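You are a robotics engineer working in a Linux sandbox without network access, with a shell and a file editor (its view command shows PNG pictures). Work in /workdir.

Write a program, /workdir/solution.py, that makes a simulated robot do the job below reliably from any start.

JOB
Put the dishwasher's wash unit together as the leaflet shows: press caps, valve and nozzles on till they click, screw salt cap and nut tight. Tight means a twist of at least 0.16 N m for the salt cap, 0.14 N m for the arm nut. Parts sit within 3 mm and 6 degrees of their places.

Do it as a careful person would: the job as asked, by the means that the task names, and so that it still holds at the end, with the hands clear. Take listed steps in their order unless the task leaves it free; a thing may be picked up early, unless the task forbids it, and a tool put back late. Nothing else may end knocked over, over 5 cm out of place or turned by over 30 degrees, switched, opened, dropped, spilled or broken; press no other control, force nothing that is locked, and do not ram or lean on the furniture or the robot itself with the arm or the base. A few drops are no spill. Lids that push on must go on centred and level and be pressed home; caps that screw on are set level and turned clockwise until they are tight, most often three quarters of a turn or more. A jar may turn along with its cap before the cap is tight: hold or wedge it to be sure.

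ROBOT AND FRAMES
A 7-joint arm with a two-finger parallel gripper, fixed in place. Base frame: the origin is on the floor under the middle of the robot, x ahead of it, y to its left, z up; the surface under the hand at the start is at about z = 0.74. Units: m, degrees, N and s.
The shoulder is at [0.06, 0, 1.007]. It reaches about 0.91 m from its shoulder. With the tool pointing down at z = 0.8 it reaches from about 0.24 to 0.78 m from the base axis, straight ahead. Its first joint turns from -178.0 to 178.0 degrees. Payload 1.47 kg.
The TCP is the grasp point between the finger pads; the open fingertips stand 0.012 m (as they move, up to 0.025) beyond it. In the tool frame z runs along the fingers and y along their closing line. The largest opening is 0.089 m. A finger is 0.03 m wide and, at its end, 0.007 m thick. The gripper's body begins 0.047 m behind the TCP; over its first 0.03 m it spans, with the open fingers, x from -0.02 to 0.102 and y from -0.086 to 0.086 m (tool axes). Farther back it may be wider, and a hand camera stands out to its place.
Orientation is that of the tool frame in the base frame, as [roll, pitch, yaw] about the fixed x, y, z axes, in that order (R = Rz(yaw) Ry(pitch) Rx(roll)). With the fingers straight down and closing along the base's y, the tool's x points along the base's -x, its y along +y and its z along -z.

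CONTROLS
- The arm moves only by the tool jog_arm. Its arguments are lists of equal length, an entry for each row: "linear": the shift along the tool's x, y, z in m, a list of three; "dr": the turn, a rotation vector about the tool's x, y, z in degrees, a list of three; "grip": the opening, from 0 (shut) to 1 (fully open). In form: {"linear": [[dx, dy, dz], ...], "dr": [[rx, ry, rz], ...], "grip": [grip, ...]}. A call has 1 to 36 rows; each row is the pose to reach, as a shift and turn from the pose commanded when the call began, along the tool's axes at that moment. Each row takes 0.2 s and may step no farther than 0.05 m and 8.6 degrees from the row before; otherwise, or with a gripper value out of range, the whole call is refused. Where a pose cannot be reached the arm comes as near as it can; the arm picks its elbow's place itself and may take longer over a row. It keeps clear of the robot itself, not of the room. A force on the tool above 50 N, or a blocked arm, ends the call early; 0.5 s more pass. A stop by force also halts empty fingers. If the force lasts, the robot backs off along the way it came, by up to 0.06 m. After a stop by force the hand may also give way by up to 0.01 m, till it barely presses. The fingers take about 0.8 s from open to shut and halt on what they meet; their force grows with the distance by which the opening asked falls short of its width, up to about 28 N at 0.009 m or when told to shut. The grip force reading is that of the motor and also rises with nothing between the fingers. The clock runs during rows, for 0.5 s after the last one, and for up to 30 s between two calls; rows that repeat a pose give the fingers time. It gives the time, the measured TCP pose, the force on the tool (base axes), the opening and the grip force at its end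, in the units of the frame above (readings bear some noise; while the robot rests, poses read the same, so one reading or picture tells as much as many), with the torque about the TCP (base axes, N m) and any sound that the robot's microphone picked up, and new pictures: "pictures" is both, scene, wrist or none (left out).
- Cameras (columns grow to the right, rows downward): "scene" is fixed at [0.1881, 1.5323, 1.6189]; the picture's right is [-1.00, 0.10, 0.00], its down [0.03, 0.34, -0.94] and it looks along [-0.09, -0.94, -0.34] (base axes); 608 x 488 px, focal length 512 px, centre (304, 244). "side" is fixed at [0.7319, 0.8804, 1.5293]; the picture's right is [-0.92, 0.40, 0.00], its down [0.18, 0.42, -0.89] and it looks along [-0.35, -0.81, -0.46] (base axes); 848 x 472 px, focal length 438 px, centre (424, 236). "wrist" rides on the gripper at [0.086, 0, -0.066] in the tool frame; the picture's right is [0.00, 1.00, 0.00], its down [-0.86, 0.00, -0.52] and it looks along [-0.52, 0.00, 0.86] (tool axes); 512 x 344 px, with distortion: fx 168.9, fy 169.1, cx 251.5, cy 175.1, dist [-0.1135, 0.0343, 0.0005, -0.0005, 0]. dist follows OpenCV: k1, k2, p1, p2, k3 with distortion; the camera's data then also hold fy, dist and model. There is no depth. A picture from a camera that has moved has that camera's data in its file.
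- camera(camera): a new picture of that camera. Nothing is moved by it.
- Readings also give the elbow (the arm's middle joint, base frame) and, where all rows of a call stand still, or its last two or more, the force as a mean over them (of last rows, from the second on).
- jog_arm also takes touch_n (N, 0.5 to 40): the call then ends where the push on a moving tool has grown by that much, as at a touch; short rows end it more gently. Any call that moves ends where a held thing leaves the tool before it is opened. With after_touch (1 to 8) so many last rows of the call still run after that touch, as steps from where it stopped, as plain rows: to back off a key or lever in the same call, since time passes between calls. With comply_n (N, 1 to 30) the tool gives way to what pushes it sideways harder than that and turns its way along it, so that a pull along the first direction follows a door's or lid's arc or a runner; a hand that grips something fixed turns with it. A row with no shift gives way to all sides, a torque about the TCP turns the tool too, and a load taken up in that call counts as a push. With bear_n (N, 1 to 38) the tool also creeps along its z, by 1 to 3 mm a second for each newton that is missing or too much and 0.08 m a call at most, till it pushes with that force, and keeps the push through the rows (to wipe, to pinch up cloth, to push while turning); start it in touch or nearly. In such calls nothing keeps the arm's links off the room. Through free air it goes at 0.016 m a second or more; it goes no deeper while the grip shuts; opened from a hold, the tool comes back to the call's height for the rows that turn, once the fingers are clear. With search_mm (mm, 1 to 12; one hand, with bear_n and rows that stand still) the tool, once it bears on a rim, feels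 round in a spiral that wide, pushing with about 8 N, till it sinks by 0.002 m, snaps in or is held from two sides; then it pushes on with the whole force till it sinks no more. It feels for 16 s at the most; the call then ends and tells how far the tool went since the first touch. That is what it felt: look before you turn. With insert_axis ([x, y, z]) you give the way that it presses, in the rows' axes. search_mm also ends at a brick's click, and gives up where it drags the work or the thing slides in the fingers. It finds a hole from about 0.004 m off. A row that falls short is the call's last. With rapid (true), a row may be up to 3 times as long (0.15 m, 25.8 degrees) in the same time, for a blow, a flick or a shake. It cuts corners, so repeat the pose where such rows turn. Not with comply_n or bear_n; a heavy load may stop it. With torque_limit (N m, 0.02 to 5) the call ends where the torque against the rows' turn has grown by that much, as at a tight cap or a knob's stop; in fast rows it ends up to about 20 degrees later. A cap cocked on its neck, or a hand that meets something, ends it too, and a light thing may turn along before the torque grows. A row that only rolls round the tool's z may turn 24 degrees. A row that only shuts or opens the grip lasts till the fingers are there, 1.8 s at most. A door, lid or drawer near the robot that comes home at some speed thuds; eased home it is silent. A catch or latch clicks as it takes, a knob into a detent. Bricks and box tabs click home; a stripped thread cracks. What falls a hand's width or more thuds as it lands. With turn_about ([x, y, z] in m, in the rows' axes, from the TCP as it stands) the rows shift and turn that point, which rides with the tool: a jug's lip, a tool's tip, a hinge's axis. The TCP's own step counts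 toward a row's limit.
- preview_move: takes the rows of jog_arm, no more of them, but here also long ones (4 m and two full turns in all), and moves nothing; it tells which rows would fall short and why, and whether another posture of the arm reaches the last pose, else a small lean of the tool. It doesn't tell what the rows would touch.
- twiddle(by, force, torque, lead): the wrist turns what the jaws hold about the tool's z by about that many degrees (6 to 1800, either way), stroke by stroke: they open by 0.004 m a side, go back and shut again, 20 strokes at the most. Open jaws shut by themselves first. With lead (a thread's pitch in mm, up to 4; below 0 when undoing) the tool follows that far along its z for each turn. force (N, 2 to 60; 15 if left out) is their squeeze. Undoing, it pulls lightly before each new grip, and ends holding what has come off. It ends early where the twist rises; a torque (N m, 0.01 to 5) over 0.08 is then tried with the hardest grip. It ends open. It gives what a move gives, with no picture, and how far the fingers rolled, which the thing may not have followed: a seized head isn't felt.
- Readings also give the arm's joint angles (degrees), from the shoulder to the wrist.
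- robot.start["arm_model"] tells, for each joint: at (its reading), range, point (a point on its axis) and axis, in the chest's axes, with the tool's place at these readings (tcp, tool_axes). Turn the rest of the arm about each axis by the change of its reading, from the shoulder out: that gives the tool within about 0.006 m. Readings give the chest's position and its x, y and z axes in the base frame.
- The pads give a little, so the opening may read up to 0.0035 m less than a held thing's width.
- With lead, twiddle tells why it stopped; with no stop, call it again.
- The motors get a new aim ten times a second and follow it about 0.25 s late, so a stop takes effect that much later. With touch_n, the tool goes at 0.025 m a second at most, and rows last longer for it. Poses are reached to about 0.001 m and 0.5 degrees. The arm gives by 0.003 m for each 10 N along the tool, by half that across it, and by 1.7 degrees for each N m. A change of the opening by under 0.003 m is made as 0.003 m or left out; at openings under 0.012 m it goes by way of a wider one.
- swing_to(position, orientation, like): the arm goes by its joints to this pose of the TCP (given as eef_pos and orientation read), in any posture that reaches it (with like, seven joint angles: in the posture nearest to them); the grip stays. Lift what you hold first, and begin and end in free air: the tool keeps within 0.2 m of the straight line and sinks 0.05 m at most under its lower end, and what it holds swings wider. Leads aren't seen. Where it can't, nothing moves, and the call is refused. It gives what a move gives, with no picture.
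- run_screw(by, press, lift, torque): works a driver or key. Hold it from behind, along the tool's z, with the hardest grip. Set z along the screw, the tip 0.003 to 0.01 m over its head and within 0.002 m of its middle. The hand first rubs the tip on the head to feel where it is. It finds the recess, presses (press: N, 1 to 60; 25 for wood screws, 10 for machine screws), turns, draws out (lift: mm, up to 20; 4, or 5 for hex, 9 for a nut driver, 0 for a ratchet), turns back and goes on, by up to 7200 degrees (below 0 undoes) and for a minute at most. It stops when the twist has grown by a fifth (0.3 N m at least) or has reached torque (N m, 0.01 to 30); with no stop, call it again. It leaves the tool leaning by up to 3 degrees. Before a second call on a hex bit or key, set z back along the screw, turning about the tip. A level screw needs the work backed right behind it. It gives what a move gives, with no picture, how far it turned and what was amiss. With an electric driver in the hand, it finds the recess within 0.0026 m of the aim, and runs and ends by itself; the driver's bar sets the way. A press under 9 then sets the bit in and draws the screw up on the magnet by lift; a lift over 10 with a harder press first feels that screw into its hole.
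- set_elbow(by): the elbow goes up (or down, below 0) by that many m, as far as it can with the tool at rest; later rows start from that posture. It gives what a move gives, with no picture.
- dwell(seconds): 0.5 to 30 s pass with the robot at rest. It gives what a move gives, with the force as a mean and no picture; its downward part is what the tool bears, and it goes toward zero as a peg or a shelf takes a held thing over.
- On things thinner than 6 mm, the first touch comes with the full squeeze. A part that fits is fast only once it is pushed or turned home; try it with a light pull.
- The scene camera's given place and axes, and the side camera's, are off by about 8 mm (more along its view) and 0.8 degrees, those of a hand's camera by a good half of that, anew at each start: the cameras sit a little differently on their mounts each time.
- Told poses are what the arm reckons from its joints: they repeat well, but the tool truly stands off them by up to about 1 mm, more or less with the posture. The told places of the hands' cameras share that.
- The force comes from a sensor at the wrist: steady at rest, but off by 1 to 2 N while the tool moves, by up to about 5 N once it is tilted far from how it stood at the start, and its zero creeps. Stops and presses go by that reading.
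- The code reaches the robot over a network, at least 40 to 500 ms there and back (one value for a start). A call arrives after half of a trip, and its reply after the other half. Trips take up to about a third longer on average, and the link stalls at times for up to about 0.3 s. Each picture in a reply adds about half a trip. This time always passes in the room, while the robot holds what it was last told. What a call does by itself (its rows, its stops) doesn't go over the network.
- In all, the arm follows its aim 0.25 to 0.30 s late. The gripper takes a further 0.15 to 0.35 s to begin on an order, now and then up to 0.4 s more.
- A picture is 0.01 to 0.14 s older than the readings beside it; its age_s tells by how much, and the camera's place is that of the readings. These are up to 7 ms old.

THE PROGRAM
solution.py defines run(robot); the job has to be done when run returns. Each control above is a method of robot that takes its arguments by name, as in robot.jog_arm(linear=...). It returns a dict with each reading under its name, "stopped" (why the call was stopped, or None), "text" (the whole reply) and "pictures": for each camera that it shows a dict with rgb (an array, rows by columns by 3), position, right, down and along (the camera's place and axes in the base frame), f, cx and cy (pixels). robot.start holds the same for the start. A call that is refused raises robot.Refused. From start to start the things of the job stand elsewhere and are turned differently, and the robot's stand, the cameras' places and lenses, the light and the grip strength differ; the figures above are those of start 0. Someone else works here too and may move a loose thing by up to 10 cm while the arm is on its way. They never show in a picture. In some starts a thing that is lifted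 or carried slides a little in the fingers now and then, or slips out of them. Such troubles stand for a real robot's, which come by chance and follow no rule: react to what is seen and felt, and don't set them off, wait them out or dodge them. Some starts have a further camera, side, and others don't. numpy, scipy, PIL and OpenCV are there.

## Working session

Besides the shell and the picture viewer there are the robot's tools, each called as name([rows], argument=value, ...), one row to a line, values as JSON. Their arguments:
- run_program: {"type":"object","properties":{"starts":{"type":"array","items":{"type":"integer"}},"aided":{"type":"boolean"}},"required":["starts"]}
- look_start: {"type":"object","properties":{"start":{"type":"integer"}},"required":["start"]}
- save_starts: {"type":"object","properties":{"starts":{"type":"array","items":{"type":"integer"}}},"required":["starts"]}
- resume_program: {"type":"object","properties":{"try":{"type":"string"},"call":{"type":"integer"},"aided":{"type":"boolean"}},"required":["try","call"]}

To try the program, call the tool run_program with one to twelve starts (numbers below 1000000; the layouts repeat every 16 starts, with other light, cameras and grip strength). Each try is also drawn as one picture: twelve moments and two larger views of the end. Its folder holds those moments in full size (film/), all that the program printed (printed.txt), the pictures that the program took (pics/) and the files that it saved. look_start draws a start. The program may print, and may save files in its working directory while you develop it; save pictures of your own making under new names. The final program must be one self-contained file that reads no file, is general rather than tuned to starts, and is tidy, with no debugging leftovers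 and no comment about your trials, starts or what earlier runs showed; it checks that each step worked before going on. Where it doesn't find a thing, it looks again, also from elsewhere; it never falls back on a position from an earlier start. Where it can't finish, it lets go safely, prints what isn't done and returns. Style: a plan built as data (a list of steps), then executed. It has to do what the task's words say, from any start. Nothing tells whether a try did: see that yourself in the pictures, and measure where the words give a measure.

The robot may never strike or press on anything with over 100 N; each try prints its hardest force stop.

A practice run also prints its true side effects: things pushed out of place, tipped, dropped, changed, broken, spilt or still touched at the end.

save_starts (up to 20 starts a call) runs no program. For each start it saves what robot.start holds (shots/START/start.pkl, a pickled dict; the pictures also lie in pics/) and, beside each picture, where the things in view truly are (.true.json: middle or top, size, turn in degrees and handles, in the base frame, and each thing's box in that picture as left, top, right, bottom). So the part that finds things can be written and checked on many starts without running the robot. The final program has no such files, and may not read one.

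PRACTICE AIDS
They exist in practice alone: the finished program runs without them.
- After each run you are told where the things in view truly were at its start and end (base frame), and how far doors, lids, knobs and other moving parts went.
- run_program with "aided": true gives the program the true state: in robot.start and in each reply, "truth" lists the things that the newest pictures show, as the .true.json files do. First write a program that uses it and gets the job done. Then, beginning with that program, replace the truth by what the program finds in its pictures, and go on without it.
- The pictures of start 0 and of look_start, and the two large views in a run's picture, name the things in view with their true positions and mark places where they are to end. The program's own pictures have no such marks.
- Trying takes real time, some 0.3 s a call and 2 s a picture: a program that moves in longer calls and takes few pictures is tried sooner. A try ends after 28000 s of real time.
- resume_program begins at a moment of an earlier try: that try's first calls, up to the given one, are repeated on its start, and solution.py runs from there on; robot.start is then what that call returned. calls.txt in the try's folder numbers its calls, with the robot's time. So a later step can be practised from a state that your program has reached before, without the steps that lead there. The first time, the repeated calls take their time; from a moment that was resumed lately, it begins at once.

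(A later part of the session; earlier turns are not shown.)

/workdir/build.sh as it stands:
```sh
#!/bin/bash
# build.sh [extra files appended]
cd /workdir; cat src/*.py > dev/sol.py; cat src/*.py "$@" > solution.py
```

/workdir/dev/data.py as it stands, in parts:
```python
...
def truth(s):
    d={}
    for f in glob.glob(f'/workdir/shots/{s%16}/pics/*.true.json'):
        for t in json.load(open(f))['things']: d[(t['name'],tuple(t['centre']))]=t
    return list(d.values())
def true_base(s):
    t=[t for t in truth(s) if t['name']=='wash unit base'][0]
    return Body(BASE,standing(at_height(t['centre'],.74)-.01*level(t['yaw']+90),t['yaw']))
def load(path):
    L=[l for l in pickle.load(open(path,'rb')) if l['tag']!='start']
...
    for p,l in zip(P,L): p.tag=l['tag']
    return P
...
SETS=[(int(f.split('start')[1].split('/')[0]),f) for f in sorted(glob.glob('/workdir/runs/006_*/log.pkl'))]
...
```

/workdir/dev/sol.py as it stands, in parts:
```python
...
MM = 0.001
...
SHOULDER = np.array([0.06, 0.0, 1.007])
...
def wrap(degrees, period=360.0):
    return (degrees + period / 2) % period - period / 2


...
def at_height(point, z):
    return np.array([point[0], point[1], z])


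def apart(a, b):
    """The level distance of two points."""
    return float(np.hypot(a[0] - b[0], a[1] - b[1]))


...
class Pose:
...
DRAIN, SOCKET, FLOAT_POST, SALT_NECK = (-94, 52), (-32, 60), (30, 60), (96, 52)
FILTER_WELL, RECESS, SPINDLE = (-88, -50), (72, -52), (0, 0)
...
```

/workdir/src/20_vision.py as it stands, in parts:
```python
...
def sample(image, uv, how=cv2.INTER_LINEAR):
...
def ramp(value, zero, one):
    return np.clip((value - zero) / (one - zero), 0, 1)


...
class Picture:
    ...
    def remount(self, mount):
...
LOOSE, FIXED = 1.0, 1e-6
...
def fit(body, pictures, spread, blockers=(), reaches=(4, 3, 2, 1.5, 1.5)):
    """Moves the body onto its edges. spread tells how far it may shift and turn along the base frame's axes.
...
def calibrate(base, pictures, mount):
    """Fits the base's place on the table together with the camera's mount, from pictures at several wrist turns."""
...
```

```bash
cd /workdir; cat src/20_vision.py; cat dev/data.py dev/t4.py dev/collect.py dev/lib0.py
```

```text
# ---------------------------------------------------------------------------------------------------- pictures

@dataclass(eq=False)
class Body:
    shape: Shape
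    pose: Pose


def sample(image, uv, how=cv2.INTER_LINEAR):
    uv = np.atleast_2d(uv.astype(np.float32))
    grid = uv if uv.ndim == 3 else uv[None]
    values = cv2.remap(image, grid[..., 0], grid[..., 1], how, borderMode=cv2.BORDER_REPLICATE)
    return values if uv.ndim == 3 else values[0]


def ramp(value, zero, one):
    return np.clip((value - zero) / (one - zero), 0, 1)


HUES = {"blue": (-0.33, 0.47), "yellow": (0.15, -0.72), "orange": (0.52, -0.55), "red": (0.8, -0.08),
        "green": (-0.45, -0.42), "teal": (-0.25, -0.06), "wood": (0.19, -0.25)}
LIGHTNESS = {"white": (0.15, 0.45, 8, 9), "grey": (-0.6, -0.25, 0.45, 0.75), "black": (-9, -8, -0.35, 0.05),
             "paper": (-9, -8, 8, 9)}


def colour_likeness(image, free, colour):
    """Hues are told by log(R/G) and log(B/G); neutral tones by their lightness against the ground nearby."""
    logs = np.log(image + 8)
    chroma = logs[..., ::2] - logs[..., 1:2]
    strength = np.linalg.norm(chroma, axis=2)

    def hue(name):
        typical = np.array(HUES[name])
        agreement = chroma @ unit(typical) / (strength + 1e-6)
        return ramp(strength / np.linalg.norm(typical), 0.45, 0.75) * ramp(agreement, 0.88, 0.96)

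    if colour in HUES:
        return hue(colour).astype(np.float32)
    ground = (np.maximum(hue("teal"), hue("wood")) + 0.01) * free + 1e-6
    light = ndimage.gaussian_filter((logs[..., 2] * ground)[::4, ::4], 6) / ndimage.gaussian_filter(ground[::4, ::4], 6)
    lightness = logs.max(2) - cv2.resize(light, image.shape[1::-1])
    a, b, c, d = LIGHTNESS[colour]
    return (ramp(strength, 0.22, 0.12) * ramp(lightness, a, b) * ramp(lightness, d, c)).astype(np.float32)


class Picture:
    """A picture of the hand camera, with the tool's pose and the part of it that the hand leaves free."""

    def __init__(self, reply, mount, white):
        shot = reply["pictures"]["wrist"]
        self.image = cv2.GaussianBlur(shot["rgb"].astype(np.float32), (0, 0), 0.6)
        self.white = white
        self.maps = {}
        self.told = Pose(np.array(shot["position"]), np.column_stack([shot["right"], shot["down"], shot["along"]]))
        self.focal = np.array([shot["f"], shot.get("fy", shot["f"])])
        self.centre = np.array([shot["cx"], shot["cy"]]) - 0.5
        self.distortion = shot.get("dist", np.zeros(5))
        self.tool = tool_pose(reply)
        self.opening = reply["grip_width"]
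        self.remount(mount)

    def remount(self, mount):
        self.camera = self.told @ mount
        self.free = np.zeros(self.image.shape[:2], np.uint8)
        self.free[4:262, 4:-4] = 1
        tip, inner = fingertip(self.opening), self.opening / 2
        for side in (1, -1):
            finger = [(x, side * y, z) for x in (-0.017, 0.017)
                      for y, z in ((inner - 0.001, tip + 0.002), (inner + 0.010, tip + 0.002),
                                   (inner - 0.001, tip - 0.04), (inner + 0.018, tip - 0.04))]
            link = [(x, side * y, z) for x in (-0.02, 0.022)
                    for y, z in ((inner - 0.001, tip - 0.036), (inner + 0.034, tip - 0.036),
                                 (0.01, -0.047), (inner + 0.05, -0.047))]
            for corners in (finger, link):
                hull = cv2.convexHull(self.project(self.tool(corners)).astype(np.int32))
                cv2.fillConvexPoly(self.free, hull, 0)

    def project(self, points):
        local = self.camera.local(points)
        depth = np.maximum(local[..., 2], 1e-3)
        x, y = np.clip(local[..., 0] / depth, -4, 4), np.clip(local[..., 1] / depth, -4, 4)
        k1, k2, p1, p2, k3 = self.distortion
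        r2 = x * x + y * y
        gain = 1 + r2 * (k1 + r2 * (k2 + r2 * k3))
        bent = np.stack([x * gain + 2 * p1 * x * y + p2 * (r2 + 2 * x * x),
                         y * gain + p1 * (r2 + 2 * y * y) + 2 * p2 * x * y], -1)
        return self.centre + self.focal * bent

    def shows(self, points, blockers=(), margin=0.0015):
        """Which points are in the picture, and hidden neither by the hand nor by the blockers."""
        shown = sample(self.free, self.project(points), cv2.INTER_NEAREST) > 0
        for other in blockers:
            hidden = other.shape.hides(other.pose.local(self.camera.p), other.pose.local(points).reshape(-1, 3), margin)
            shown &= ~hidden.reshape(shown.shape)
        return shown

    def colours(self, points):
        return sample(self.image, self.project(points))

    def likeness(self, colour):
        """For each pixel, 0 to 1: how well it agrees with the named colour."""
        if (colour, *self.white) not in self.maps:
            self.maps[(colour, *self.white)] = colour_likeness(self.image / self.white, self.free, colour)
        return self.maps[(colour, *self.white)]

    def outline(self, body, blockers=()):
        """The body's edges as they should show here: points, pixels, pixel normals and brightness signs."""
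        eye = body.pose.local(self.camera.p)
        points, tangents, signs = body.shape.outline(eye)
        placed = body.pose(points)
        shown = self.shows(placed, blockers) & ~body.shape.hides(eye, points, -0.0003)
        placed, tangents = placed[shown], tangents[shown] @ body.pose.R.T
        pixels = self.project(placed)
        along = unit(self.project(placed + 1e-4 * tangents) - pixels)
        return placed, pixels, np.c_[along[:, 1], -along[:, 0]], signs[shown]

    def edge_offsets(self, pixels, normals, signs, reach):
        """How far along each normal the best edge lies (pixels), and how strong it is."""
        steps = np.arange(-reach - 1, reach + 1.01, 0.25)
        line = pixels[:, None] + steps[None, :, None] * normals[:, None]
        across = normals[:, None, ::-1] * [0.8, -0.8]
        profile = sum(sample(self.image, line + k * across, cv2.INTER_CUBIC) for k in (-1, 0, 1)) / 3
        slope = profile[:, 4:] - profile[:, :-4]
        steps = steps[2:-2]
        strength = np.where(signs[:, None] == 0, np.sqrt((slope ** 2).mean(2)), slope.mean(2) * signs[:, None])
        before, here, after = strength[:, :-2], strength[:, 1:-1], strength[:, 2:]
        peaks = np.where((here >= before) & (here > after), here, 0)
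        best = (peaks * np.exp(-(steps[1:-1] / reach) ** 2)).argmax(1)
        rows = np.arange(len(best))
        a, b, c = before[rows, best], here[rows, best], after[rows, best]
        return steps[best + 1] + 0.125 * np.clip((a - c) / (a - 2 * b + c - 1e-6), -1, 1), peaks[rows, best]


def tool_pose(reply):
    return Pose(np.array(reply["eef_pos"], float),
                Rotation.from_euler("xyz", reply["orientation"], degrees=True).as_matrix())


# ---------------------------------------------------------------------------------------------- fitting outlines

WEAKEST_EDGE = 3.0
EDGE_NOISE = 0.5
LOOSE, FIXED = 1.0, 1e-6


def edge_equations(picture, body, blockers, reach):
    """Weighted equations on the shift of the body's edge points: points, gradients, misses; and the counts."""
    points, pixels, normals, signs = picture.outline(body, blockers)
    if len(points) == 0:
        return points, points, np.zeros(0), np.zeros(2)
    offsets, strength = picture.edge_offsets(pixels, normals, signs, reach)
    gradients = np.column_stack([((picture.project(points + 1e-5 * axis) - pixels) * normals).sum(1) / 1e-5
                                 for axis in np.eye(3)])
    trust = np.clip(strength / WEAKEST_EDGE - 0.7, 0, 1) / (1 + (offsets / (0.35 * reach)) ** 2)
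    weight = np.sqrt(trust) / EDGE_NOISE
    matched = (strength > WEAKEST_EDGE) & (abs(offsets) < 0.9)
    return points, gradients * weight[:, None], offsets * weight, np.array([matched.sum(), len(points)])


def fit(body, pictures, spread, blockers=(), reaches=(4, 3, 2, 1.5, 1.5)):
    """Moves the body onto its edges. spread tells how far it may shift and turn along the base frame's axes.

    Returns the body, the share of its edge points that match, and their number."""
    start, twist = body.pose, np.zeros(6)
    prior = np.diag(1 / np.asarray(spread, float) ** 2)
    counts = np.zeros(2)
    for reach in reaches:
        normal, right, counts = prior.copy(), -prior @ twist, np.zeros(2)
        for picture in pictures:
            points, gradients, misses, count = edge_equations(picture, body, blockers, reach)
            rows = np.c_[gradients, np.cross(points - body.pose.p, gradients)]
            normal += rows.T @ rows
            right += rows.T @ misses
            counts += count
        twist += np.linalg.solve(normal, right)
        body = Body(body.shape, start.nudged(twist))
    return body, counts[0] / max(counts[1], 1), int(counts[1])


def calibrate(base, pictures, mount):
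    """Fits the base's place on the table together with the camera's mount, from pictures at several wrist turns."""
    prior = np.diag(1 / np.array([LOOSE, LOOSE, 0.0003, FIXED, FIXED, LOOSE] + [0.01] * 3 + [0.02] * 3) ** 2)
    start, twist = base.pose, np.zeros(12)
    counts = np.zeros(2)
    for reach in (9, 7, 5, 4, 3, 2, 2, 1.5, 1.5):
        normal, right, counts = prior.copy(), -prior @ twist, np.zeros(2)
        for picture in pictures:
            points, gradients, misses, count = edge_equations(picture, base, (), reach)
            axes = picture.told.R
            rows = np.c_[gradients, np.cross(points - base.pose.p, gradients),
                         -gradients @ axes, -np.cross(points - picture.camera.p, gradients) @ axes]
            normal += rows.T @ rows
            right += rows.T @ misses
            counts += count
        twist += np.linalg.solve(normal, right)
        base = Body(base.shape, start.nudged(twist[:6]))
        for picture in pictures:
            picture.remount(mount.nudged(twist[6:]))
    return base, mount.nudged(twist[6:]), counts[0] / max(counts[1], 1)


# ------------------------------------------------------------------------------------------------ finding things

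def templates(shape, rest, height, cell):
    """For each turn of the thing as it rests: kernels for its colour and for the run of its edges near this height."""
    points, tangents, _ = shape.outline(rest.local(10 * UP))
    points, tangents = rest(points), tangents @ rest.R.T
    near = (abs(points[:, 2] - height) < 0.016) & (abs(tangents[:, 2]) < 0.9)
    points, tangents, face = points[near], tangents[near], rest(shape.face)
    runs = np.arctan2(tangents[:, 1], tangents[:, 0])
    size = np.linalg.norm(points[:, :2], axis=1).max()
    half = int(size / cell) + 3
    period = shape.period or 360 * (45 < rest.lean < 135)

    def kernel(at, values):
        cells = np.rint(at[:, :2] / cell).astype(int).clip(-half, half) + half
        grid = np.zeros((2 * half + 1,) * 2, np.float32)
        np.add.at(grid, (cells[:, 1], cells[:, 0]), values / len(at))
        return grid

    for yaw in np.arange(0, period, min(20, np.degrees(2.5 * cell / size))) if period else [0]:
        R, doubled = turn(UP, yaw), 2 * (runs + np.radians(yaw))
        yield yaw, [kernel(face @ R.T, 1), *(kernel(points @ R.T, w) for w in (1, np.cos(doubled), np.sin(doubled)))]


def candidates(shape, rest, pictures, middle, radius, floor, blockers, cell, count):
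    """The likeliest poses of a thing that rests on this floor, from the pictures laid over one another at its top."""
    height = float(np.median(rest(shape.face)[:, 2]))
    steps = np.arange(-radius, radius, cell)
    grid = np.stack([*np.meshgrid(middle[0] + steps, middle[1] + steps), np.full((len(steps),) * 2, floor + height)], -1)
    colour, along, aslant, total = np.zeros((4, *grid.shape[:2]), np.float32)
    for picture in pictures:
        rays = grid - picture.camera.p
        weight = (rays[..., 2] / (rays ** 2).sum(-1)) ** 2 * (np.hypot(rays[..., 0], rays[..., 1]) < -1.7 * rays[..., 2])
        weight[weight > 0] *= picture.shows(grid[weight > 0], blockers)
        pixels = picture.project(grid)
        view = cv2.GaussianBlur(np.log(sample(picture.image, pixels) + 20), (0, 0), 0.7)
        gx, gy = (cv2.Sobel(view, cv2.CV_32F, *order, scale=1 / 8) for order in ((1, 0), (0, 1)))
        energy = (gx ** 2 + gy ** 2).mean(2) + 0.02 ** 2
        colour += weight * sample(picture.likeness(shape.colour), pixels)
        along += weight * (gy ** 2 - gx ** 2).mean(2) / energy
        aslant += weight * -2 * (gx * gy).mean(2) / energy
        total += weight
    seen = (total > 0).astype(np.float32)
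    colour, along, aslant = (layer / (total + 1e-6) for layer in (colour, along, aslant))
    best, best_yaw = np.zeros((2, *seen.shape))
    for yaw, (face, edge, cosine, sine) in templates(shape, rest, height, cell):
        edges = cv2.filter2D(along, -1, cosine) + cv2.filter2D(aslant, -1, sine)
        score = np.maximum(edges, 0) * cv2.filter2D(colour, -1, face) / np.maximum(cv2.filter2D(seen, -1, edge), 0.6)
        best_yaw[score > best] = yaw
        best = np.maximum(best, score)
    peaks = np.argwhere((best == ndimage.maximum_filter(best, 9)) & (best > 0.04))
    peaks = sorted(map(tuple, peaks), key=lambda at: -best[at])[:count]
    return [standing(at_height(grid[at], floor), best_yaw[at]) @ rest for at in peaks]


def colour_share(body, pictures, blockers=()):
    face = body.pose(body.shape.face)
    values = [sample(p.likeness(body.shape.colour), p.project(face))[p.shows(face, blockers)] for p in pictures]
    values = np.concatenate(values)
    return float(values.mean()) if len(values) else 0.0


def best_views(body, pictures, blockers, count=4):
    """The pictures that show the body best."""
    face = body.pose(body.shape.face)

    def worth(picture):
        ray = face.mean(0) - picture.camera.p
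        return picture.shows(face, blockers).mean() * (ray[2] / (ray @ ray)) ** 2

    ranked = sorted(pictures, key=worth, reverse=True)
    return [p for p in ranked[:count] if worth(p) >= 0.2 * worth(ranked[0])]


def judge(body, pictures, spread, blockers):
    """Fits the body; returns it and a score from 0 to 1 for how well its edges and its colour agree."""
    pictures = best_views(body, pictures, blockers)
    body, edges, count = fit(body, pictures, spread, blockers)
    return body, edges * colour_share(body, pictures, blockers) ** 0.5 * min(1, count / 20)


def search(shape, pictures, middle, radius, blockers=(), rest=Pose(np.zeros(3)), floor=TABLE_Z + 0.002, cell=0.0015,
           count=4):
    """The places where a thing of this shape may be, as (score, body), the best first."""
    spread = [0.01, 0.01, 0.002, FIXED, FIXED, 0.1]
    found = [judge(Body(shape, pose), pictures, spread, blockers)[::-1]
             for pose in candidates(shape, rest, pictures, middle, radius, floor, blockers, cell, count)]
    return sorted(found, key=lambda entry: -entry[0])

import pickle,glob,json,sys
sys.path.insert(0,'/workdir/dev')
from sol import *
np.set_printoptions(precision=2,suppress=True,linewidth=170)
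def truth(s):
    d={}
    for f in glob.glob(f'/workdir/shots/{s%16}/pics/*.true.json'):
        for t in json.load(open(f))['things']: d[(t['name'],tuple(t['centre']))]=t
    return list(d.values())
def true_base(s):
    t=[t for t in truth(s) if t['name']=='wash unit base'][0]
    return Body(BASE,standing(at_height(t['centre'],.74)-.01*level(t['yaw']+90),t['yaw']))
def load(path):
    L=[l for l in pickle.load(open(path,'rb')) if l['tag']!='start']
    P=[Picture(l,Pose(np.zeros(3)),np.ones(3)) for l in L]
    for p,l in zip(P,L): p.tag=l['tag']
    return P
def draw(p,bodies,k=2,blockers=()):
    im=cv2.resize(p.image[:,:,::-1].clip(0,255).astype(np.uint8),None,fx=k,fy=k,interpolation=2)
    cs,_=cv2.findContours(cv2.resize(p.free,None,fx=k,fy=k),cv2.RETR_LIST,1);cv2.drawContours(im,cs,-1,(255,255,0),1)
    for b in bodies:
        for u,v in p.outline(b,blockers)[1]: cv2.circle(im,(int(round((u+.5)*k-.5)),int(round((v+.5)*k-.5))),0 if k<4 else 1,(255,0,255),-1)
    return im
SETS=[(int(f.split('start')[1].split('/')[0]),f) for f in sorted(glob.glob('/workdir/runs/006_*/log.pkl'))]

def calibrated(s,f):
    P=load(f);cal=[p for p in P if p.tag=='cal']
    b,m,q=calibrate(true_base(s),cal,Pose(np.zeros(3)))
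    w=np.median(np.vstack([p.colours(b.pose(BASE.face)) for p in cal]),0);w/=w.mean()
    for p in P:p.remount(m);p.white=w
    return P,b
from data import *
import time
ims=[]
for s,f in SETS:
    P=load(f);F=[p for p in P if p.tag=='find'];t=time.time();b0=true_base(s)
    r=search(BASE,F,np.array([.45,.15]),.7,floor=TABLE_Z,cell=.004,count=3)
    print(s,'base',[(round(q,2),round(apart(b.pose.p,b0.pose.p)*1e3),round(wrap(b.pose.yaw-b0.pose.yaw))) for q,b in r],round(time.time()-t,1))
    P,b=calibrated(s,f);F=[p for p in P if p.tag in('find','cal')];t=time.time()
    r=search(LEAFLET,F,b.pose.p,.6,[b],rest=Pose(np.zeros(3),turn([1,0,0],60)),floor=TABLE_Z,cell=.004,count=4)
    print('   leaf',[(round(q,2),(b.pose.p*1e3).round().tolist(),round(b.pose.yaw)) for q,b in r],round(time.time()-t,1))
    ims.append(draw(F[2],[r[0][1]],1))
    T=[p for p in P if p.tag[:4]=='tray'];t=time.time();tr=truth(s)
    for n,k in KINDS.items():
        rr=search(k.shape,T,b.pose.p,.55,[b,r[0][1]],count=7 if 'nozz' in n else 4)
        tt=[x for x in tr if x['name'].replace('bare ','')==n or x['name']=='nozzle' and 'nozz' in n]
        out=[]
        for q,x in rr:
            d=[(apart(x.pose.p,y['centre'])*1e3,(x.pose.p[2]-y['foot_top_z'][0])*1e3) for y in tt]
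            out.append(f'{q:.2f}'+(f'*{min(d)[0]:.1f}/{min(d)[1]:.1f}' if d and min(d)[0]<6 else ''))
        print(f'   {n:14s}',*out)
    print(time.time()-t)
cv2.imwrite('../pics/a.png',np.vstack([np.hstack(ims[:3]),np.hstack(ims[3:6])]))
import numpy as np, pickle, time
from scipy.spatial.transform import Rotation as Ro
np.set_printoptions(precision=4,suppress=True,linewidth=160)
def rot(o): return Ro.from_euler('xyz',o,degrees=True).as_matrix()
def down(yaw):
    return Ro.from_euler('z',yaw,degrees=True).as_matrix()@np.diag([-1.,1,-1])
class Arm:
    def __init__(s,robot):
        s.r=robot; s.last=robot.start; s.grip=min(1,robot.start['grip_width']/0.0888); s.log=[]
    @property
    def p(s): return np.array(s.last['eef_pos'],float)
    @property
    def R(s): return rot(s.last['orientation'])
    def rec(s,out,tag=''):
        s.last=out
        if out.get('pictures'):
            s.log.append(dict(tag=tag,**out))
        return out
    def go(s,p,R=None,grip=None,step=0.04,astep=8,hold=1,tag='',**kw):
        R0=s.R;p0=s.p
        if R is None: R=R0
        if grip is not None: s.grip=grip
        d=R0.T@(np.array(p)-p0); rv=Ro.from_matrix(R0.T@R).as_rotvec(degrees=True)
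        n=int(max(1,np.ceil(np.linalg.norm(d)/step),np.ceil(np.linalg.norm(rv)/astep)))
        f=[(i+1)/n for i in range(n)]+[1]*hold
        return s.rec(s.r.jog_arm(linear=[(d*k).tolist() for k in f],dr=[(rv*k).tolist() for k in f],grip=[s.grip]*len(f),**kw),tag)
    def swing(s,p,R,**kw):
        return s.rec(s.r.swing_to(position=list(map(float,p)),orientation=Ro.from_matrix(R).as_euler('xyz',degrees=True).tolist(),**kw))
    def save(s):
        pickle.dump(s.log,open('log.pkl','wb'))
def run(robot):
    a=Arm(robot)
    T={t['name']:t for t in robot.start['truth']}
    S=np.array([.06,0])
    def az(p): return np.degrees(np.arctan2(p[1],p[0]-.06))
    def ori(p,rel=0,tilt=0): return down(az(p)+180+rel)@Ro.from_euler('y',tilt,degrees=True).as_matrix()
    def view(cam,tilt,tag,first=False):
        R=ori(cam,0,tilt);p=np.array(cam)-R@np.array([.086,0,-.066])
        if first:
            a.swing(p,R,like=[az(p),0,0,110,0,70,0])
        o=a.go(p,R,pictures='wrist',tag=tag,hold=1)
        if o['stopped'] or np.linalg.norm(a.p-p)>.003: print(tag,o['stopped'],a.p-p)
    a.go([*a.p[:2],1.1])
    B=np.array(T['wash unit base']['centre'][:2]);b=az(B)
    order=(-40,-20,0,20,40) if az(a.p)<b else (40,20,0,-20,-40)
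    for i,d in enumerate(order):
        e=np.radians(b+d+5);view([.06+.55*np.cos(e),.55*np.sin(e),1.13],25,'find',i==0)
    a.go([*B,1.04],ori(B))
    for rel in (-135,-45,45,135):
        a.go([*B,.92],ori(B,rel),pictures='wrist',tag='cal')
    a.go([*B,.95],ori(B))
    t=T['bare spray arm'];y=np.radians(t['yaw']);A=np.array(t['centre'][:2])+.09*np.array([np.sin(y),-np.cos(y)])
    Bc=np.array(T['drain cover']['centre'][:2])
    for c,tag in ((A,'trayA'),(Bc,'trayB')):
        u=(c-S)/np.linalg.norm(c-S);v=np.array([-u[1],u[0]])
        for r,s in ((-.07,-.08),(.08,-.08),(.08,.08),(-.07,.08)):
            view([*(c+u*r+v*s),.99],20,tag)
        if tag=='trayA': a.go([*(B*.9),.98],ori(B))
    a.go([*a.p[:2],1.0],pictures='wrist',tag='end',grip=.2,hold=4)
    a.log.append(dict(tag='start',**robot.start))
    a.save()
import numpy as np, pickle, time
from scipy.spatial.transform import Rotation as Ro
np.set_printoptions(precision=4,suppress=True,linewidth=160)
def rot(o): return Ro.from_euler('xyz',o,degrees=True).as_matrix()
def down(yaw):
    return Ro.from_euler('z',yaw,degrees=True).as_matrix()@np.diag([-1.,1,-1])
class Arm:
    def __init__(s,robot):
        s.r=robot; s.last=robot.start; s.grip=min(1,robot.start['grip_width']/0.0888); s.log=[]
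    @property
    def p(s): return np.array(s.last['eef_pos'],float)
    @property
    def R(s): return rot(s.last['orientation'])
    def rec(s,out,tag=''):
        s.last=out
        if out.get('pictures'):
            s.log.append(dict(tag=tag,**out))
        return out
    def go(s,p,R=None,grip=None,step=0.04,astep=8,hold=1,tag='',**kw):
        R0=s.R;p0=s.p
        if R is None: R=R0
        if grip is not None: s.grip=grip
        d=R0.T@(np.array(p)-p0); rv=Ro.from_matrix(R0.T@R).as_rotvec(degrees=True)
        n=int(max(1,np.ceil(np.linalg.norm(d)/step),np.ceil(np.linalg.norm(rv)/astep)))
        f=[(i+1)/n for i in range(n)]+[1]*hold
        return s.rec(s.r.jog_arm(linear=[(d*k).tolist() for k in f],dr=[(rv*k).tolist() for k in f],grip=[s.grip]*len(f),**kw),tag)
    def swing(s,p,R,**kw):
        return s.rec(s.r.swing_to(position=list(map(float,p)),orientation=Ro.from_matrix(R).as_euler('xyz',degrees=True).tolist(),**kw))
    def save(s):
        pickle.dump(s.log,open('log.pkl','wb'))
```

```bash
cd /workdir; python - <<'E'
import re
s=open('src/20_vision.py').read()
old=s[s.index('def sample('):s.index('def ramp(')]
new='''def sample(image, uv, how=cv2.INTER_LINEAR):
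    """The image's values at these pixels."""
    count = uv.size // 2
    grid = np.zeros((count // 256 + 1, 256, 2), np.float32)
    grid.reshape(-1, 2)[:count] = uv.reshape(-1, 2)
    values = cv2.remap(image, grid, None, how, borderMode=cv2.BORDER_REPLICATE)
    return values.reshape(-1, *image.shape[2:])[:count].reshape(uv.shape[:-1] + image.shape[2:])


'''
open('src/20_vision.py','w').write(s.replace(old,new))
E
./build.sh; cd dev; time python t4.py
```

```text
0 base [(np.float64(0.72), 3, 0), (np.float64(0.2), 57, 1), (np.float64(0.17), 318, 156)] 1.8
   leaf [(np.float64(0.72), [718.0, -15.0, 736.0], -106), (np.float64(0.0), [956.0, 101.0, 740.0], 74), (np.float64(0.0), [1036.0, -83.0, 740.0], 79), (np.float64(0.0), [1044.0, -15.0, 740.0], 79)] 2.5
   salt strainer  0.29*3.8/-0.5
   float          0.38*1.0/0.8 0.33 0.31 0.17
   drain rotor    0.42*1.6/-1.3 0.28 0.21 0.19
   salt cap       0.65 0.53*3.2/-5.0 0.28 0.27
   float cap      0.53 0.45*4.0/-1.5 0.41
   drain cover    0.32 0.31*1.4/-0.5 0.29 0.19
   fine filter    0.42*1.8/-2.0 0.20 0.17 0.14
   check valve    0.35*1.7/2.2 0.32
   sump sieve     0.65 0.56*2.2/-2.2 0.44 0.41
   coarse filter  0.54*1.4/-2.9 0.34 0.21 0.18
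   feed tower     0.38 0.35 0.24 0.22*1.4/-0.8
   bearing ring   0.28*1.0/-1.0 0.27
   spray arm      0.51*2.5/-2.2 0.39 0.27 0.24
   arm nut        0.44 0.41*2.5/-0.8 0.40 0.39
   blue nozzle    0.49 0.46 0.43 0.42 0.40 0.38 0.35
   orange nozzle  0.39 0.28 0.26*1.1/-1.0 0.18 0.12 0.08 0.07
37.48470091819763
1 base [(np.float64(0.76), 4, 0), (np.float64(0.28), 61, -1), (np.float64(0.24), 72, 0)] 1.7
   leaf [(np.float64(0.58), [520.0, 657.0, 744.0], -33), (np.float64(0.0), [591.0, 762.0, 740.0], 150), (np.float64(0.0), [539.0, 790.0, 740.0], 150), (np.float64(0.0), [611.0, 750.0, 740.0], 150)] 2.4
   salt strainer  0.30*3.6/0.9 0.17
   float          0.49*0.9/-0.1 0.32 0.26 0.18
   drain rotor    0.49*2.2/-1.6 0.30 0.23 0.13
   salt cap       0.62 0.42*2.4/-1.2 0.38 0.31
   float cap      0.53*2.2/-0.5 0.44 0.44
   drain cover    0.37 0.36 0.34*1.6/-1.7 0.12
   fine filter    0.37*3.1/-3.3 0.32 0.23 0.15
   check valve    0.65*5.9/-6.1 0.33
   sump sieve     0.76*4.6/-1.8 0.63 0.57 0.52
   coarse filter  0.48*1.9/-0.1 0.28 0.25 0.20
   feed tower     0.41 0.38*5.0/-0.2 0.26 0.24
   bearing ring   0.28*0.6/-1.4 0.27
   spray arm      0.69*1.7/3.3 0.26 0.19 0.15
   arm nut        0.52 0.47 0.41 0.36*2.7/-0.8
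   blue nozzle    0.66 0.58 0.51 0.47 0.46 0.44 0.42
   orange nozzle  0.41 0.33 0.30 0.26*0.2/-1.9 0.25 0.20 0.16
34.67835998535156
13 base [(np.float64(0.95), 1, 0), (np.float64(0.23), 63, 1), (np.float64(0.15), 47, -14)] 1.7
   leaf [(np.float64(0.56), [543.0, 643.0, 739.0], -49), (np.float64(0.39), [659.0, 734.0, 740.0], -47), (np.float64(0.37), [632.0, 710.0, 743.0], -44), (np.float64(0.0), [715.0, 679.0, 740.0], 133)] 2.4
   salt strainer  0.36*5.4/-0.2 0.18 0.08
   float          0.46*0.8/0.9 0.40 0.21 0.16
   drain rotor    0.49*2.3/-0.8 0.29 0.27 0.23
   salt cap       0.70 0.44*4.6/1.5 0.43 0.32
   float cap      0.61*2.7/1.3 0.38 0.32 0.31
   drain cover    0.35*1.0/-0.6 0.32 0.31 0.26
   fine filter    0.50 0.44*3.0/-2.3 0.20 0.14
   check valve    0.55*2.1/-0.2 0.29
   sump sieve     0.79*2.0/-2.0 0.52 0.36 0.31
   coarse filter  0.54*3.3/-2.5 0.26 0.15 0.13
   feed tower     0.34*4.9/-1.3 0.30 0.25 0.21
   bearing ring   0.31*0.7/0.2 0.28
   spray arm      0.60*3.4/3.0 0.35 0.21 0.18
   arm nut        0.47*1.8/1.0 0.41 0.37 0.36
   blue nozzle    0.69 0.53 0.51 0.49 0.46 0.45 0.42
   orange nozzle  0.46 0.39*2.6/-1.2 0.23 0.13 0.09 0.08 0.06
36.62029790878296
6 base [(np.float64(0.73), 10, 0), (np.float64(0.34), 55, 0), (np.float64(0.29), 56, 180)] 1.8
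   leaf [(np.float64(0.92), [585.0, 651.0, 742.0], -35), (np.float64(0.37), [502.0, 709.0, 739.0], -34), (np.float64(0.0), [666.0, 731.0, 740.0], 147), (np.float64(0.0), [722.0, 695.0, 740.0], 150)] 2.5
   salt strainer  0.83*0.1/1.4 0.08
   float          0.93*0.6/0.2 0.34 0.33 0.18
   drain rotor    0.93*0.5/0.5 0.25 0.18 0.11
   salt cap       0.76*0.6/-0.1 0.72 0.39 0.38
   float cap      0.72 0.41 0.35 0.30
   drain cover    0.95*0.3/-1.2 0.40 0.33 0.24
   fine filter    0.91*0.4/0.3 0.28 0.24 0.14
   check valve    0.87*0.5/0.3 0.26 0.23
   sump sieve     0.81*1.9/-2.7 0.49 0.48 0.37
   coarse filter  0.73*0.7/-2.7 0.25 0.22 0.10
   feed tower     0.94*0.7/0.9 0.31 0.24 0.20
   bearing ring   0.99*0.5/0.7 0.25
   spray arm      0.89*0.8/1.9 0.48 0.47 0.45
   arm nut        0.81*0.4/-1.3 0.45 0.40 0.37
   blue nozzle    0.97 0.94*0.2/-0.4 0.91 0.90 0.45 0.39 0.39
   orange nozzle  0.94 0.89*0.3/-0.8 0.25 0.19 0.15 0.06 0.04
36.266008138656616
7 base [(np.float64(0.93), 4, 0), (np.float64(0.34), 56, 0), (np.float64(0.16), 321, -114)] 1.7
   leaf [(np.float64(0.59), [658.0, 600.0, 744.0], -50), (np.float64(0.28), [79.0, 542.0, 742.0], 136), (np.float64(0.27), [159.0, 462.0, 739.0], -42), (np.float64(0.25), [191.0, 433.0, 739.0], -42)] 2.4
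   salt strainer  0.75*1.2/0.3
   float          0.95*1.8/0.2 0.50 0.49 0.27
   drain rotor    0.91*1.3/0.6 0.38 0.33 0.28
   salt cap       0.82*1.0/-1.1 0.76 0.41 0.34
   float cap      0.77*1.3/-1.3 0.49 0.49 0.40
   drain cover    0.97*0.9/-1.1 0.42 0.37 0.36
   fine filter    0.88*0.9/0.3 0.44 0.36 0.16
   check valve    0.93*1.5/-0.2 0.30 0.29
   sump sieve     0.86*2.7/-4.1 0.59 0.51 0.48
   coarse filter  0.69*1.0/-3.9 0.29 0.22 0.20
   feed tower     0.98*1.3/-0.1 0.38 0.32 0.27
   bearing ring   0.97*1.8/0.1 0.19
   spray arm      0.81*1.5/1.6 0.36 0.31 0.31
   arm nut        0.84*2.0/-1.7 0.61 0.60 0.52
   blue nozzle    0.92 0.90 0.89 0.88 0.57 0.44 0.33
   orange nozzle  0.92 0.89 0.20 0.15 0.13
36.14009761810303
9 base [(np.float64(0.69), 5, 0), (np.float64(0.26), 69, 0), (np.float64(0.18), 58, 90)] 1.8
   leaf [(np.float64(0.55), [590.0, 643.0, 742.0], -42), (np.float64(0.32), [527.0, 746.0, 740.0], -55), (np.float64(0.0), [706.0, 715.0, 740.0], 133), (np.float64(0.0), [766.0, 647.0, 740.0], 136)] 2.5
   salt strainer  0.56*0.8/-0.7 0.10
   float          0.53*0.6/-1.0 0.30 0.25 0.17
   drain rotor    0.47*1.1/0.1 0.19 0.13 0.08
   salt cap       0.59 0.36 0.35*0.3/-0.7 0.24
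   float cap      0.65 0.36
   drain cover    0.39*0.5/-1.3 0.33 0.28 0.16
   fine filter    0.56*1.2/-0.8 0.27 0.24 0.21
   check valve    0.64*1.0/-0.3 0.24
   sump sieve     0.65*4.0/-2.4 0.48 0.39 0.38
   coarse filter  0.52*0.6/-2.0 0.28 0.15 0.13
   feed tower     0.49*2.5/2.7 0.37 0.25 0.23
   bearing ring   0.41*0.7/-0.8 0.13
   spray arm      0.64*1.4/0.7 0.45 0.39 0.27
   arm nut        0.48*0.7/-2.2 0.47 0.43 0.31
   blue nozzle    0.65 0.56 0.52 0.52*1.6/-0.8 0.42 0.41 0.36
   orange nozzle  0.57*3.0/0.2 0.52 0.30 0.14 0.14 0.12 0.05
35.49556517601013
real	4m3.450s
user	6m28.437s
sys	0m2.880s
```

View /workdir/start0/pics/000_side.png

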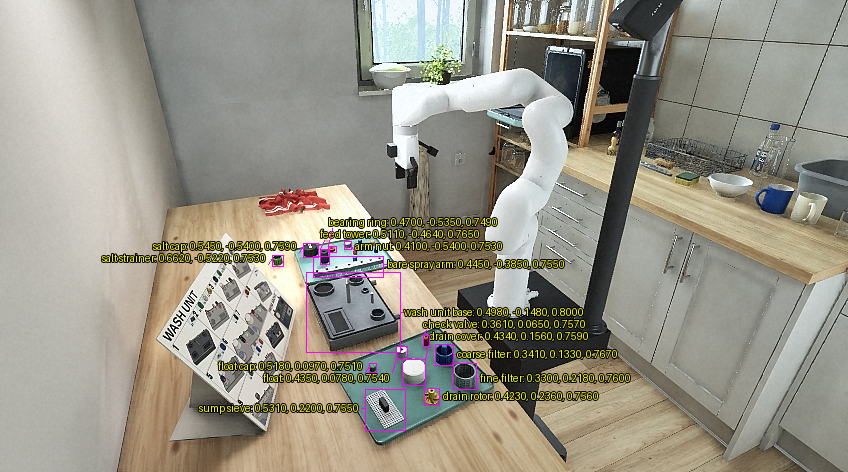

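```bash
cd /workdir/dev; cat > t5.py <<'E'
from data import *
for s,f in SETS:
    P=load(f);cal=[p for p in P if p.tag=='cal']
    b,m,q=calibrate(true_base(s),cal,Pose(np.zeros(3)))
    print(s,'cal only',m.p*1e3,Rotation.from_matrix(m.R).as_rotvec(degrees=True),round(q,2),'yaw err',round(wrap(b.pose.yaw-true_base(s).pose.yaw),2))
    for p in P:p.remount(m)
    for tags in (('cal','find'),('cal','find','trayA','trayB')):
        b2,m2,q=calibrate(b,[p for p in P if p.tag in tags],m)
        print('   ',m2.p*1e3,Rotation.from_matrix(m2.R).as_rotvec(degrees=True),round(q,2),'yaw err',round(wrap(b2.pose.yaw-true_base(s).pose.yaw),2),(b2.pose.p-true_base(s).pose.p)*1e3)
    for p in P:
        x,q,n=fit(b2,[p],[.01,.01,.01,FIXED,FIXED,.1])
        print('      ',p.tag,(x.pose.p-b2.pose.p)*1e3,round(wrap(x.pose.yaw-b2.pose.yaw),2),round(q,2),n) if s in(0,1) else 0
E
python t5.py
```

```text
0 cal only [ -4.88   3.89 -12.48] [-0.11  0.98 -0.92] 0.99 yaw err 1.57
    [ -2.18   3.36 -11.76] [-0.1   0.11  0.42] 0.97 yaw err -0.02 [ 0.36  0.66 -0.95]
    [ -2.2    3.5  -11.73] [-0.09  0.12  0.41] 0.97 yaw err -0.01 [ 0.38  0.68 -0.6 ]
       find [-0.19  0.43 -0.63] 0.07 0.98 162
       find [-0.05  0.37 -1.47] 0.09 1.0 310
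       find [ 0.04 -0.   -1.21] 0.01 0.95 372
       find [-0.21 -0.13 -0.32] -0.12 0.94 292
       find [-0.27 -0.09 -0.24] -0.25 0.97 141
       cal [-0.12 -0.02 -0.23] 0.07 1.0 405
       cal [ 0.08  0.04 -0.21] -0.04 0.97 403
       cal [-0.18 -0.19 -0.51] 0.03 1.0 412
       cal [ 0.11  0.03 -0.47] -0.08 1.0 408
       trayA [ 1.21  1.27 -0.64] -0.13 0.99 122
       trayA [0. 0. 0.] 0.0 0.0 0
       trayA [-0.57  0.1  -0.01] 0.22 1.0 7
       trayA [-0.11 -0.12  0.37] 0.04 0.97 240
       trayB [0.13 0.07 0.18] -0.02 0.97 292
       trayB [-0.01  0.26  0.13] 0.03 0.96 246
       trayB [ 0.67 -3.05 -2.01] -0.08 1.0 92
       trayB [-0.11 -0.36  0.42] 0.09 0.97 146
       end [-1.45  2.22  2.1 ] 1.18 0.33 399
1 cal only [-0.21 -1.37 -0.56] [-0.36  0.34 -1.83] 0.98 yaw err 1.8
    [ 3.32 -1.2  -0.34] [-0.3  -0.82 -0.11] 0.99 yaw err -0.24 [ 1.1   0.42 -0.09]
    [ 3.28 -1.68 -0.01] [-0.37 -0.8  -0.14] 0.97 yaw err -0.2 [ 1.1   0.41 -0.28]
       find [ 1.19 -0.05 -0.7 ] -0.03 0.99 301
       find [-0.13  0.25  0.15] -0.05 1.0 359
       find [ 0.27  0.16 -0.21] 0.01 1.0 414
       find [-0.04  0.19 -0.96] 0.02 1.0 378
       find [-1.02  0.76 -0.94] 0.05 1.0 313
       cal [-0.11  0.17 -0.32] 0.03 0.96 410
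       cal [ 0.04  0.09 -0.76] -0.0 0.97 407
       cal [-0.07 -0.12 -0.22] -0.03 0.99 410
       cal [-0.08 -0.04 -0.01] -0.03 1.0 407
       trayA [-6.99  8.32 -5.82] 0.38 0.99 72
       trayA [-0.65  0.51  1.5 ] 0.32 1.0 13
       trayA [-1.21  1.26 -0.25] -0.09 0.99 138
       trayA [-0.01  0.21 -0.03] 0.18 1.0 279
       trayB [ 0.47 -0.26 -0.52] -0.03 0.98 255
       trayB [ 0.03 -0.21  0.47] -0.02 1.0 63
       trayB [ 0.21 -0.74  0.84] 0.05 1.0 8
       trayB [ 1.46 -0.72 -0.58] 0.02 1.0 62
       end [-1.71  0.87  4.29] 1.57 0.36 294
13 cal only [-1.37  0.73 -4.63] [-0.34  0.59 -1.16] 0.98 yaw err 1.0
    [ 1.26  0.87 -4.3 ] [-0.26 -0.25  0.03] 0.98 yaw err -0.46 [-0.82 -0.81 -0.29]
    [ 1.2   0.06 -3.57] [-0.35 -0.24  0.04] 0.98 yaw err -0.47 [-0.74 -0.84 -0.8 ]
6 cal only [ 0.04  8.16 -0.73] [-0.11  0.26 -0.4 ] 0.98 yaw err 0.24
    [ 0.24  8.61 -0.94] [-0.05  0.21 -0.37] 0.99 yaw err 0.2 [0.2  0.24 0.56]
    [ 0.2   7.82 -0.33] [-0.15  0.23 -0.37] 0.98 yaw err 0.2 [0.17 0.24 0.06]
7 cal only [2.45 4.16 0.1 ] [ 0.07 -0.05  0.04] 0.99 yaw err -0.01
    [2.46 4.36 0.71] [ 0.19 -0.03 -0.02] 0.98 yaw err 0.06 [ 0.11 -0.75 -0.61]
    [2.51 4.28 0.98] [ 0.2  -0.05 -0.03] 0.96 yaw err 0.06 [ 0.17 -0.79 -0.6 ]
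9 cal only [2.65 3.04 5.66] [-0.26 -1.18  1.13] 0.98 yaw err -1.37
    [0.48 2.71 6.52] [-0.21 -0.45  0.14] 0.99 yaw err -0.17 [-0.37  0.54 -1.03]
    [0.5  2.73 6.66] [-0.19 -0.45  0.14] 0.97 yaw err -0.17 [-0.36  0.57 -0.95]
```

```bash
cd /workdir/dev; python - <<'E'
s=open('data.py').read()
s=s.replace("""    w=np.median""","""    for p in P:p.remount(m)
    b,m,q=calibrate(b,[p for p in P if p.tag in('cal','find')],m)
    w=np.median""")
open('data.py','w').write(s)
E
OMP_NUM_THREADS=1 python t4.py | sed 's/np.float64//g'
```

```text
0 base [((0.72), 3, 0), ((0.2), 57, 1), ((0.17), 318, 156)] 1.7
   leaf [((0.56), [715.0, -19.0, 741.0], -107), ((0.43), [677.0, -132.0, 744.0], -108), ((0.3), [823.0, -41.0, 739.0], 55), ((0.0), [976.0, 113.0, 740.0], 74)] 2.4
   salt strainer  0.51*1.1/-0.9
   float          0.91*0.2/-0.6 0.37 0.32 0.18
   drain rotor    0.91*0.2/-0.3 0.35 0.34 0.28
   salt cap       0.76*0.4/-0.8 0.66 0.36 0.32
   float cap      0.84*0.7/-1.2 0.52 0.37 0.37
   drain cover    0.94*0.8/-1.9 0.25 0.21 0.21
   fine filter    0.79*0.6/-1.0 0.29 0.17 0.15
   check valve    0.75*0.8/0.0 0.27
   sump sieve     0.89*0.6/-0.1 0.64 0.47 0.40
   coarse filter  0.58*1.0/-3.4 0.34 0.19 0.15
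   feed tower     0.95*0.5/-1.3 0.34 0.28 0.22
   bearing ring   0.94*0.3/-1.5 0.24
   spray arm      0.80*0.4/0.3 0.30 0.29 0.21
   arm nut        0.83*1.3/-3.7 0.51 0.46 0.33
   blue nozzle    0.82 0.79 0.78 0.75 0.43 0.42 0.38
   orange nozzle  0.84 0.79*0.3/-1.7 0.25 0.19 0.19 0.15 0.08
35.685896158218384
1 base [((0.76), 4, 0), ((0.28), 61, -1), ((0.24), 72, 0)] 1.8
   leaf [((0.88), [528.0, 653.0, 740.0], -35), ((0.59), [614.0, 589.0, 745.0], -35), ((0.43), [438.0, 709.0, 744.0], -33), ((0.0), [611.0, 771.0, 740.0], 150)] 2.4
   salt strainer  0.65*1.2/0.6 0.16
   float          0.98*0.7/-0.2 0.48 0.46 0.29
   drain rotor    0.93*1.6/0.1 0.31 0.25 0.20
   salt cap       0.72*1.1/-0.3 0.61 0.36 0.32
   float cap      0.77*1.6/-1.5 0.49 0.48 0.40
   drain cover    0.96*1.5/-1.5 0.34 0.32 0.24
   fine filter    0.89*1.2/0.2 0.30 0.27 0.19
   check valve    0.90*1.1/-0.3 0.25
   sump sieve     0.82*2.2/0.3 0.63 0.61 0.59
   coarse filter  0.69*0.8/-3.8 0.31 0.22 0.22
   feed tower     0.92*1.0/0.3 0.44 0.29 0.23
   bearing ring   0.98*0.9/0.0 0.31
   spray arm      0.89*1.7/1.4 0.50 0.44 0.44
   arm nut        0.80*1.2/-1.7 0.54 0.53 0.44
   blue nozzle    0.94 0.91 0.90 0.86 0.65 0.45 0.37
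   orange nozzle  0.95*1.5/-1.3 0.91 0.26 0.25 0.21 0.21 0.19
33.93093132972717
13 base [((0.95), 1, 0), ((0.23), 63, 1), ((0.15), 47, -14)] 1.7
   leaf [((0.95), [542.0, 638.0, 743.0], -49), ((0.0), [659.0, 739.0, 740.0], 125), ((0.0), [683.0, 703.0, 740.0], 125), ((0.0), [639.0, 719.0, 740.0], 131)] 2.4
   salt strainer  0.71*1.5/0.2 0.17 0.06
   float          0.97*1.4/-0.3 0.37 0.29 0.24
   drain rotor    0.92*1.5/-0.0 0.34 0.29 0.28
   salt cap       0.76*1.3/-0.8 0.61 0.36 0.30
   float cap      0.84*1.6/-1.1 0.35 0.30 0.25
   drain cover    0.97*1.2/-1.5 0.35 0.29 0.21
   fine filter    0.93*1.1/-0.1 0.39 0.29 0.08
   check valve    0.96*1.6/-0.6 0.19
   sump sieve     0.84*0.5/-3.1 0.51 0.48 0.37
   coarse filter  0.68*1.3/-3.2 0.28 0.17 0.17
   feed tower     0.92*1.2/-0.0 0.28 0.24 0.21
   bearing ring   0.96*1.1/-0.5 0.27
   spray arm      0.90*0.9/0.8 0.31 0.30 0.18
   arm nut        0.78*1.2/-2.1 0.48 0.41 0.36
   blue nozzle    0.93 0.91 0.89 0.81 0.57 0.43 0.39
   orange nozzle  0.90*1.7/-1.8 0.89 0.16 0.14 0.08 0.07 0.04
36.01723766326904
6 base [((0.73), 10, 0), ((0.34), 55, 0), ((0.29), 56, 180)] 1.7
   leaf [((0.93), [585.0, 651.0, 742.0], -35), ((0.6), [495.0, 711.0, 745.0], -35), ((0.0), [670.0, 731.0, 740.0], 147), ((0.0), [698.0, 711.0, 740.0], 150)] 2.4
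   salt strainer  0.73*0.4/1.5 0.08
   float          0.93*0.5/0.5 0.34 0.32 0.19
   drain rotor    0.93*0.7/0.9 0.21 0.19 0.11
   salt cap       0.77 0.76*0.8/0.5 0.40 0.36
   float cap      0.74 0.41 0.36 0.36
   drain cover    0.95*0.4/-0.9 0.33 0.29 0.22
   fine filter    0.92*0.2/0.6 0.33 0.30 0.14
   check valve    0.87*0.6/0.5 0.28 0.26
   sump sieve     0.93*2.7/-3.4 0.48 0.47 0.38
   coarse filter  0.73*0.8/-2.4 0.31 0.20 0.10
   feed tower     0.94*0.8/1.3 0.39 0.25 0.24
   bearing ring   0.99*0.7/1.0 0.25
   spray arm      0.90*0.9/2.3 0.48 0.44 0.42
   arm nut        0.82*0.8/-1.4 0.43 0.42 0.37
   blue nozzle    0.97 0.94*0.1/-0.1 0.92 0.90 0.52 0.45 0.44
   orange nozzle  0.92 0.89*0.4/-0.5 0.25 0.18 0.14 0.14 0.05
34.73390483856201
7 base [((0.93), 4, 0), ((0.34), 56, 0), ((0.16), 321, -114)] 1.7
   leaf [((0.59), [657.0, 600.0, 743.0], -50), ((0.27), [160.0, 461.0, 739.0], -42), ((0.25), [183.0, 442.0, 738.0], -42), ((0.23), [77.0, 543.0, 743.0], 137)] 2.3
   salt strainer  0.74*1.0/-0.2
   float          0.95*1.5/-0.5 0.50 0.49 0.27
   drain rotor    0.91*1.2/0.0 0.38 0.33 0.26
   salt cap       0.82*0.8/-1.6 0.73 0.43 0.33
   float cap      0.78*0.9/-1.7 0.52 0.49 0.38
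   drain cover    0.97*0.7/-1.7 0.44 0.41 0.35
   fine filter    0.89*0.8/-0.4 0.44 0.34 0.32
   check valve    0.93*1.4/-0.9 0.32 0.31
   sump sieve     0.86*2.9/-4.3 0.66 0.60 0.50
   coarse filter  0.70*0.9/-4.5 0.30 0.25 0.20
   feed tower     0.97*1.3/-0.4 0.37 0.34 0.28
   bearing ring   0.97*1.7/-0.4 0.23
   spray arm      0.80*1.5/1.2 0.39 0.38 0.32
   arm nut        0.86*1.9/-2.2 0.61 0.57 0.54
   blue nozzle    0.94 0.91 0.91 0.90 0.57 0.41 0.40
   orange nozzle  0.93 0.87 0.22 0.17 0.13
33.525107860565186
9 base [((0.69), 5, 0), ((0.26), 69, 0), ((0.18), 58, 90)] 1.7
   leaf [((0.55), [588.0, 642.0, 739.0], -43), ((0.41), [664.0, 578.0, 735.0], -41), ((0.36), [778.0, 626.0, 742.0], -38), ((0.0), [694.0, 723.0, 740.0], 133)] 2.3
   salt strainer  0.91*0.1/-0.5 0.12
   float          0.93*0.6/-1.4 0.46 0.29 0.25
   drain rotor    0.92*0.5/-0.7 0.22 0.21 0.13
   salt cap       0.75*0.3/-1.8 0.62 0.38 0.25
   float cap      0.79 0.37 0.35
   drain cover    0.95*1.0/-2.4 0.18 0.18 0.17
   fine filter    0.87*0.4/-0.5 0.29 0.28 0.17
   check valve    0.90*0.6/-0.9 0.20
   sump sieve     0.82*1.3/-0.4 0.41 0.40 0.37
   coarse filter  0.73*0.7/-3.5 0.28 0.19 0.16
   feed tower     0.77*0.4/-1.2 0.30 0.25 0.24
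   bearing ring   0.99*0.2/-1.1 0.19
   spray arm      0.86*0.5/0.3 0.38 0.29 0.29
   arm nut        0.74*0.6/-2.7 0.56 0.50 0.42
   blue nozzle    0.91 0.88*0.7/-1.5 0.85 0.82 0.43 0.37 0.37
   orange nozzle  0.88*1.0/-1.8 0.87 0.18 0.17 0.16 0.11 0.10
33.39056921005249
```

```bash
cd /workdir/dev; cat > t6.py <<'E'
from data import *
def stretch(p,tilt):
    # camera outward, tilt outward
    r=apart(p,SHOULDER);z=p[2]-SHOULDER[2];t=np.radians(tilt)
    ax=np.array([np.sin(t),-np.cos(t)]);w=np.array([r,z])-.247*ax
    a=w@ax;return np.hypot(a,np.linalg.norm(w-a*ax)-.076)
def need(p):
    for t in range(0,70,1):
        if stretch(p,t)<.640: return t
    return 99
for s in range(16):
    b=true_base(s);out=[]
    for n,at,h in (('drain',DRAIN,55),('sock',SOCKET,40),('float',FLOAT_POST,65),('salt',SALT_NECK,45),('filt',FILTER_WELL,60),('rec',RECESS,25),('spin',SPINDLE,110),('n+',(109,0),95),('n-',(-109,0),95)):
        p=b.pose(np.array([*at,40+h])*MM)
        if need(p): out.append(f'{n} {apart(p,SHOULDER):.3f}/{need(p)}')
    far=[]
    for t in truth(s):
        if t['name']=='wash unit base':continue
        p=at_height(t['centre'],t['foot_top_z'][1]+.01)
        if need(p): far.append(f"{t['name']} {apart(p,SHOULDER):.3f}/{need(p)}")
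    near=min(apart(t['centre'],SHOULDER) for t in truth(s))
    print(s,f'base r {apart(b.pose.p,SHOULDER):.3f} near {near:.2f}','SEATS',out,'PARTS',far)
E
python t6.py
```

```text
0 base r 0.472 near 0.31 SEATS [] PARTS ['salt strainer 0.797/21', 'salt cap 0.726/3']
1 base r 0.560 near 0.52 SEATS [] PARTS ['sump sieve 0.803/23', 'drain rotor 0.737/6', 'salt strainer 0.758/11']
2 base r 0.516 near 0.52 SEATS [] PARTS ['sump sieve 0.738/6', 'salt cap 0.764/12']
3 base r 0.526 near 0.52 SEATS [] PARTS ['sump sieve 0.767/13', 'salt strainer 0.807/24', 'salt cap 0.739/6']
4 base r 0.466 near 0.45 SEATS [] PARTS ['salt strainer 0.753/9']
5 base r 0.470 near 0.42 SEATS [] PARTS ['salt strainer 0.761/11']
6 base r 0.570 near 0.54 SEATS [] PARTS ['sump sieve 0.780/16', 'salt cap 0.827/30']
7 base r 0.582 near 0.52 SEATS [] PARTS ['sump sieve 0.741/7', 'salt strainer 0.845/38', 'feed tower 0.735/5', 'salt cap 0.764/12']
8 base r 0.453 near 0.45 SEATS [] PARTS ['feed tower 0.787/18', 'salt cap 0.751/9']
9 base r 0.642 near 0.54 SEATS ['salt 0.742/7', 'n+ 0.751/11'] PARTS ['sump sieve 0.816/27', 'drain rotor 0.742/7']
10 base r 0.558 near 0.48 SEATS [] PARTS []
11 base r 0.571 near 0.53 SEATS [] PARTS ['sump sieve 0.758/10', 'salt strainer 0.799/22', 'salt cap 0.739/6']
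12 base r 0.492 near 0.41 SEATS [] PARTS ['salt cap 0.795/20']
13 base r 0.576 near 0.54 SEATS [] PARTS ['sump sieve 0.765/12', 'feed tower 0.733/5', 'salt cap 0.831/32']
14 base r 0.436 near 0.45 SEATS [] PARTS ['sump sieve 0.721/2', 'salt cap 0.811/25']
15 base r 0.486 near 0.45 SEATS [] PARTS ['salt strainer 0.744/7']
```

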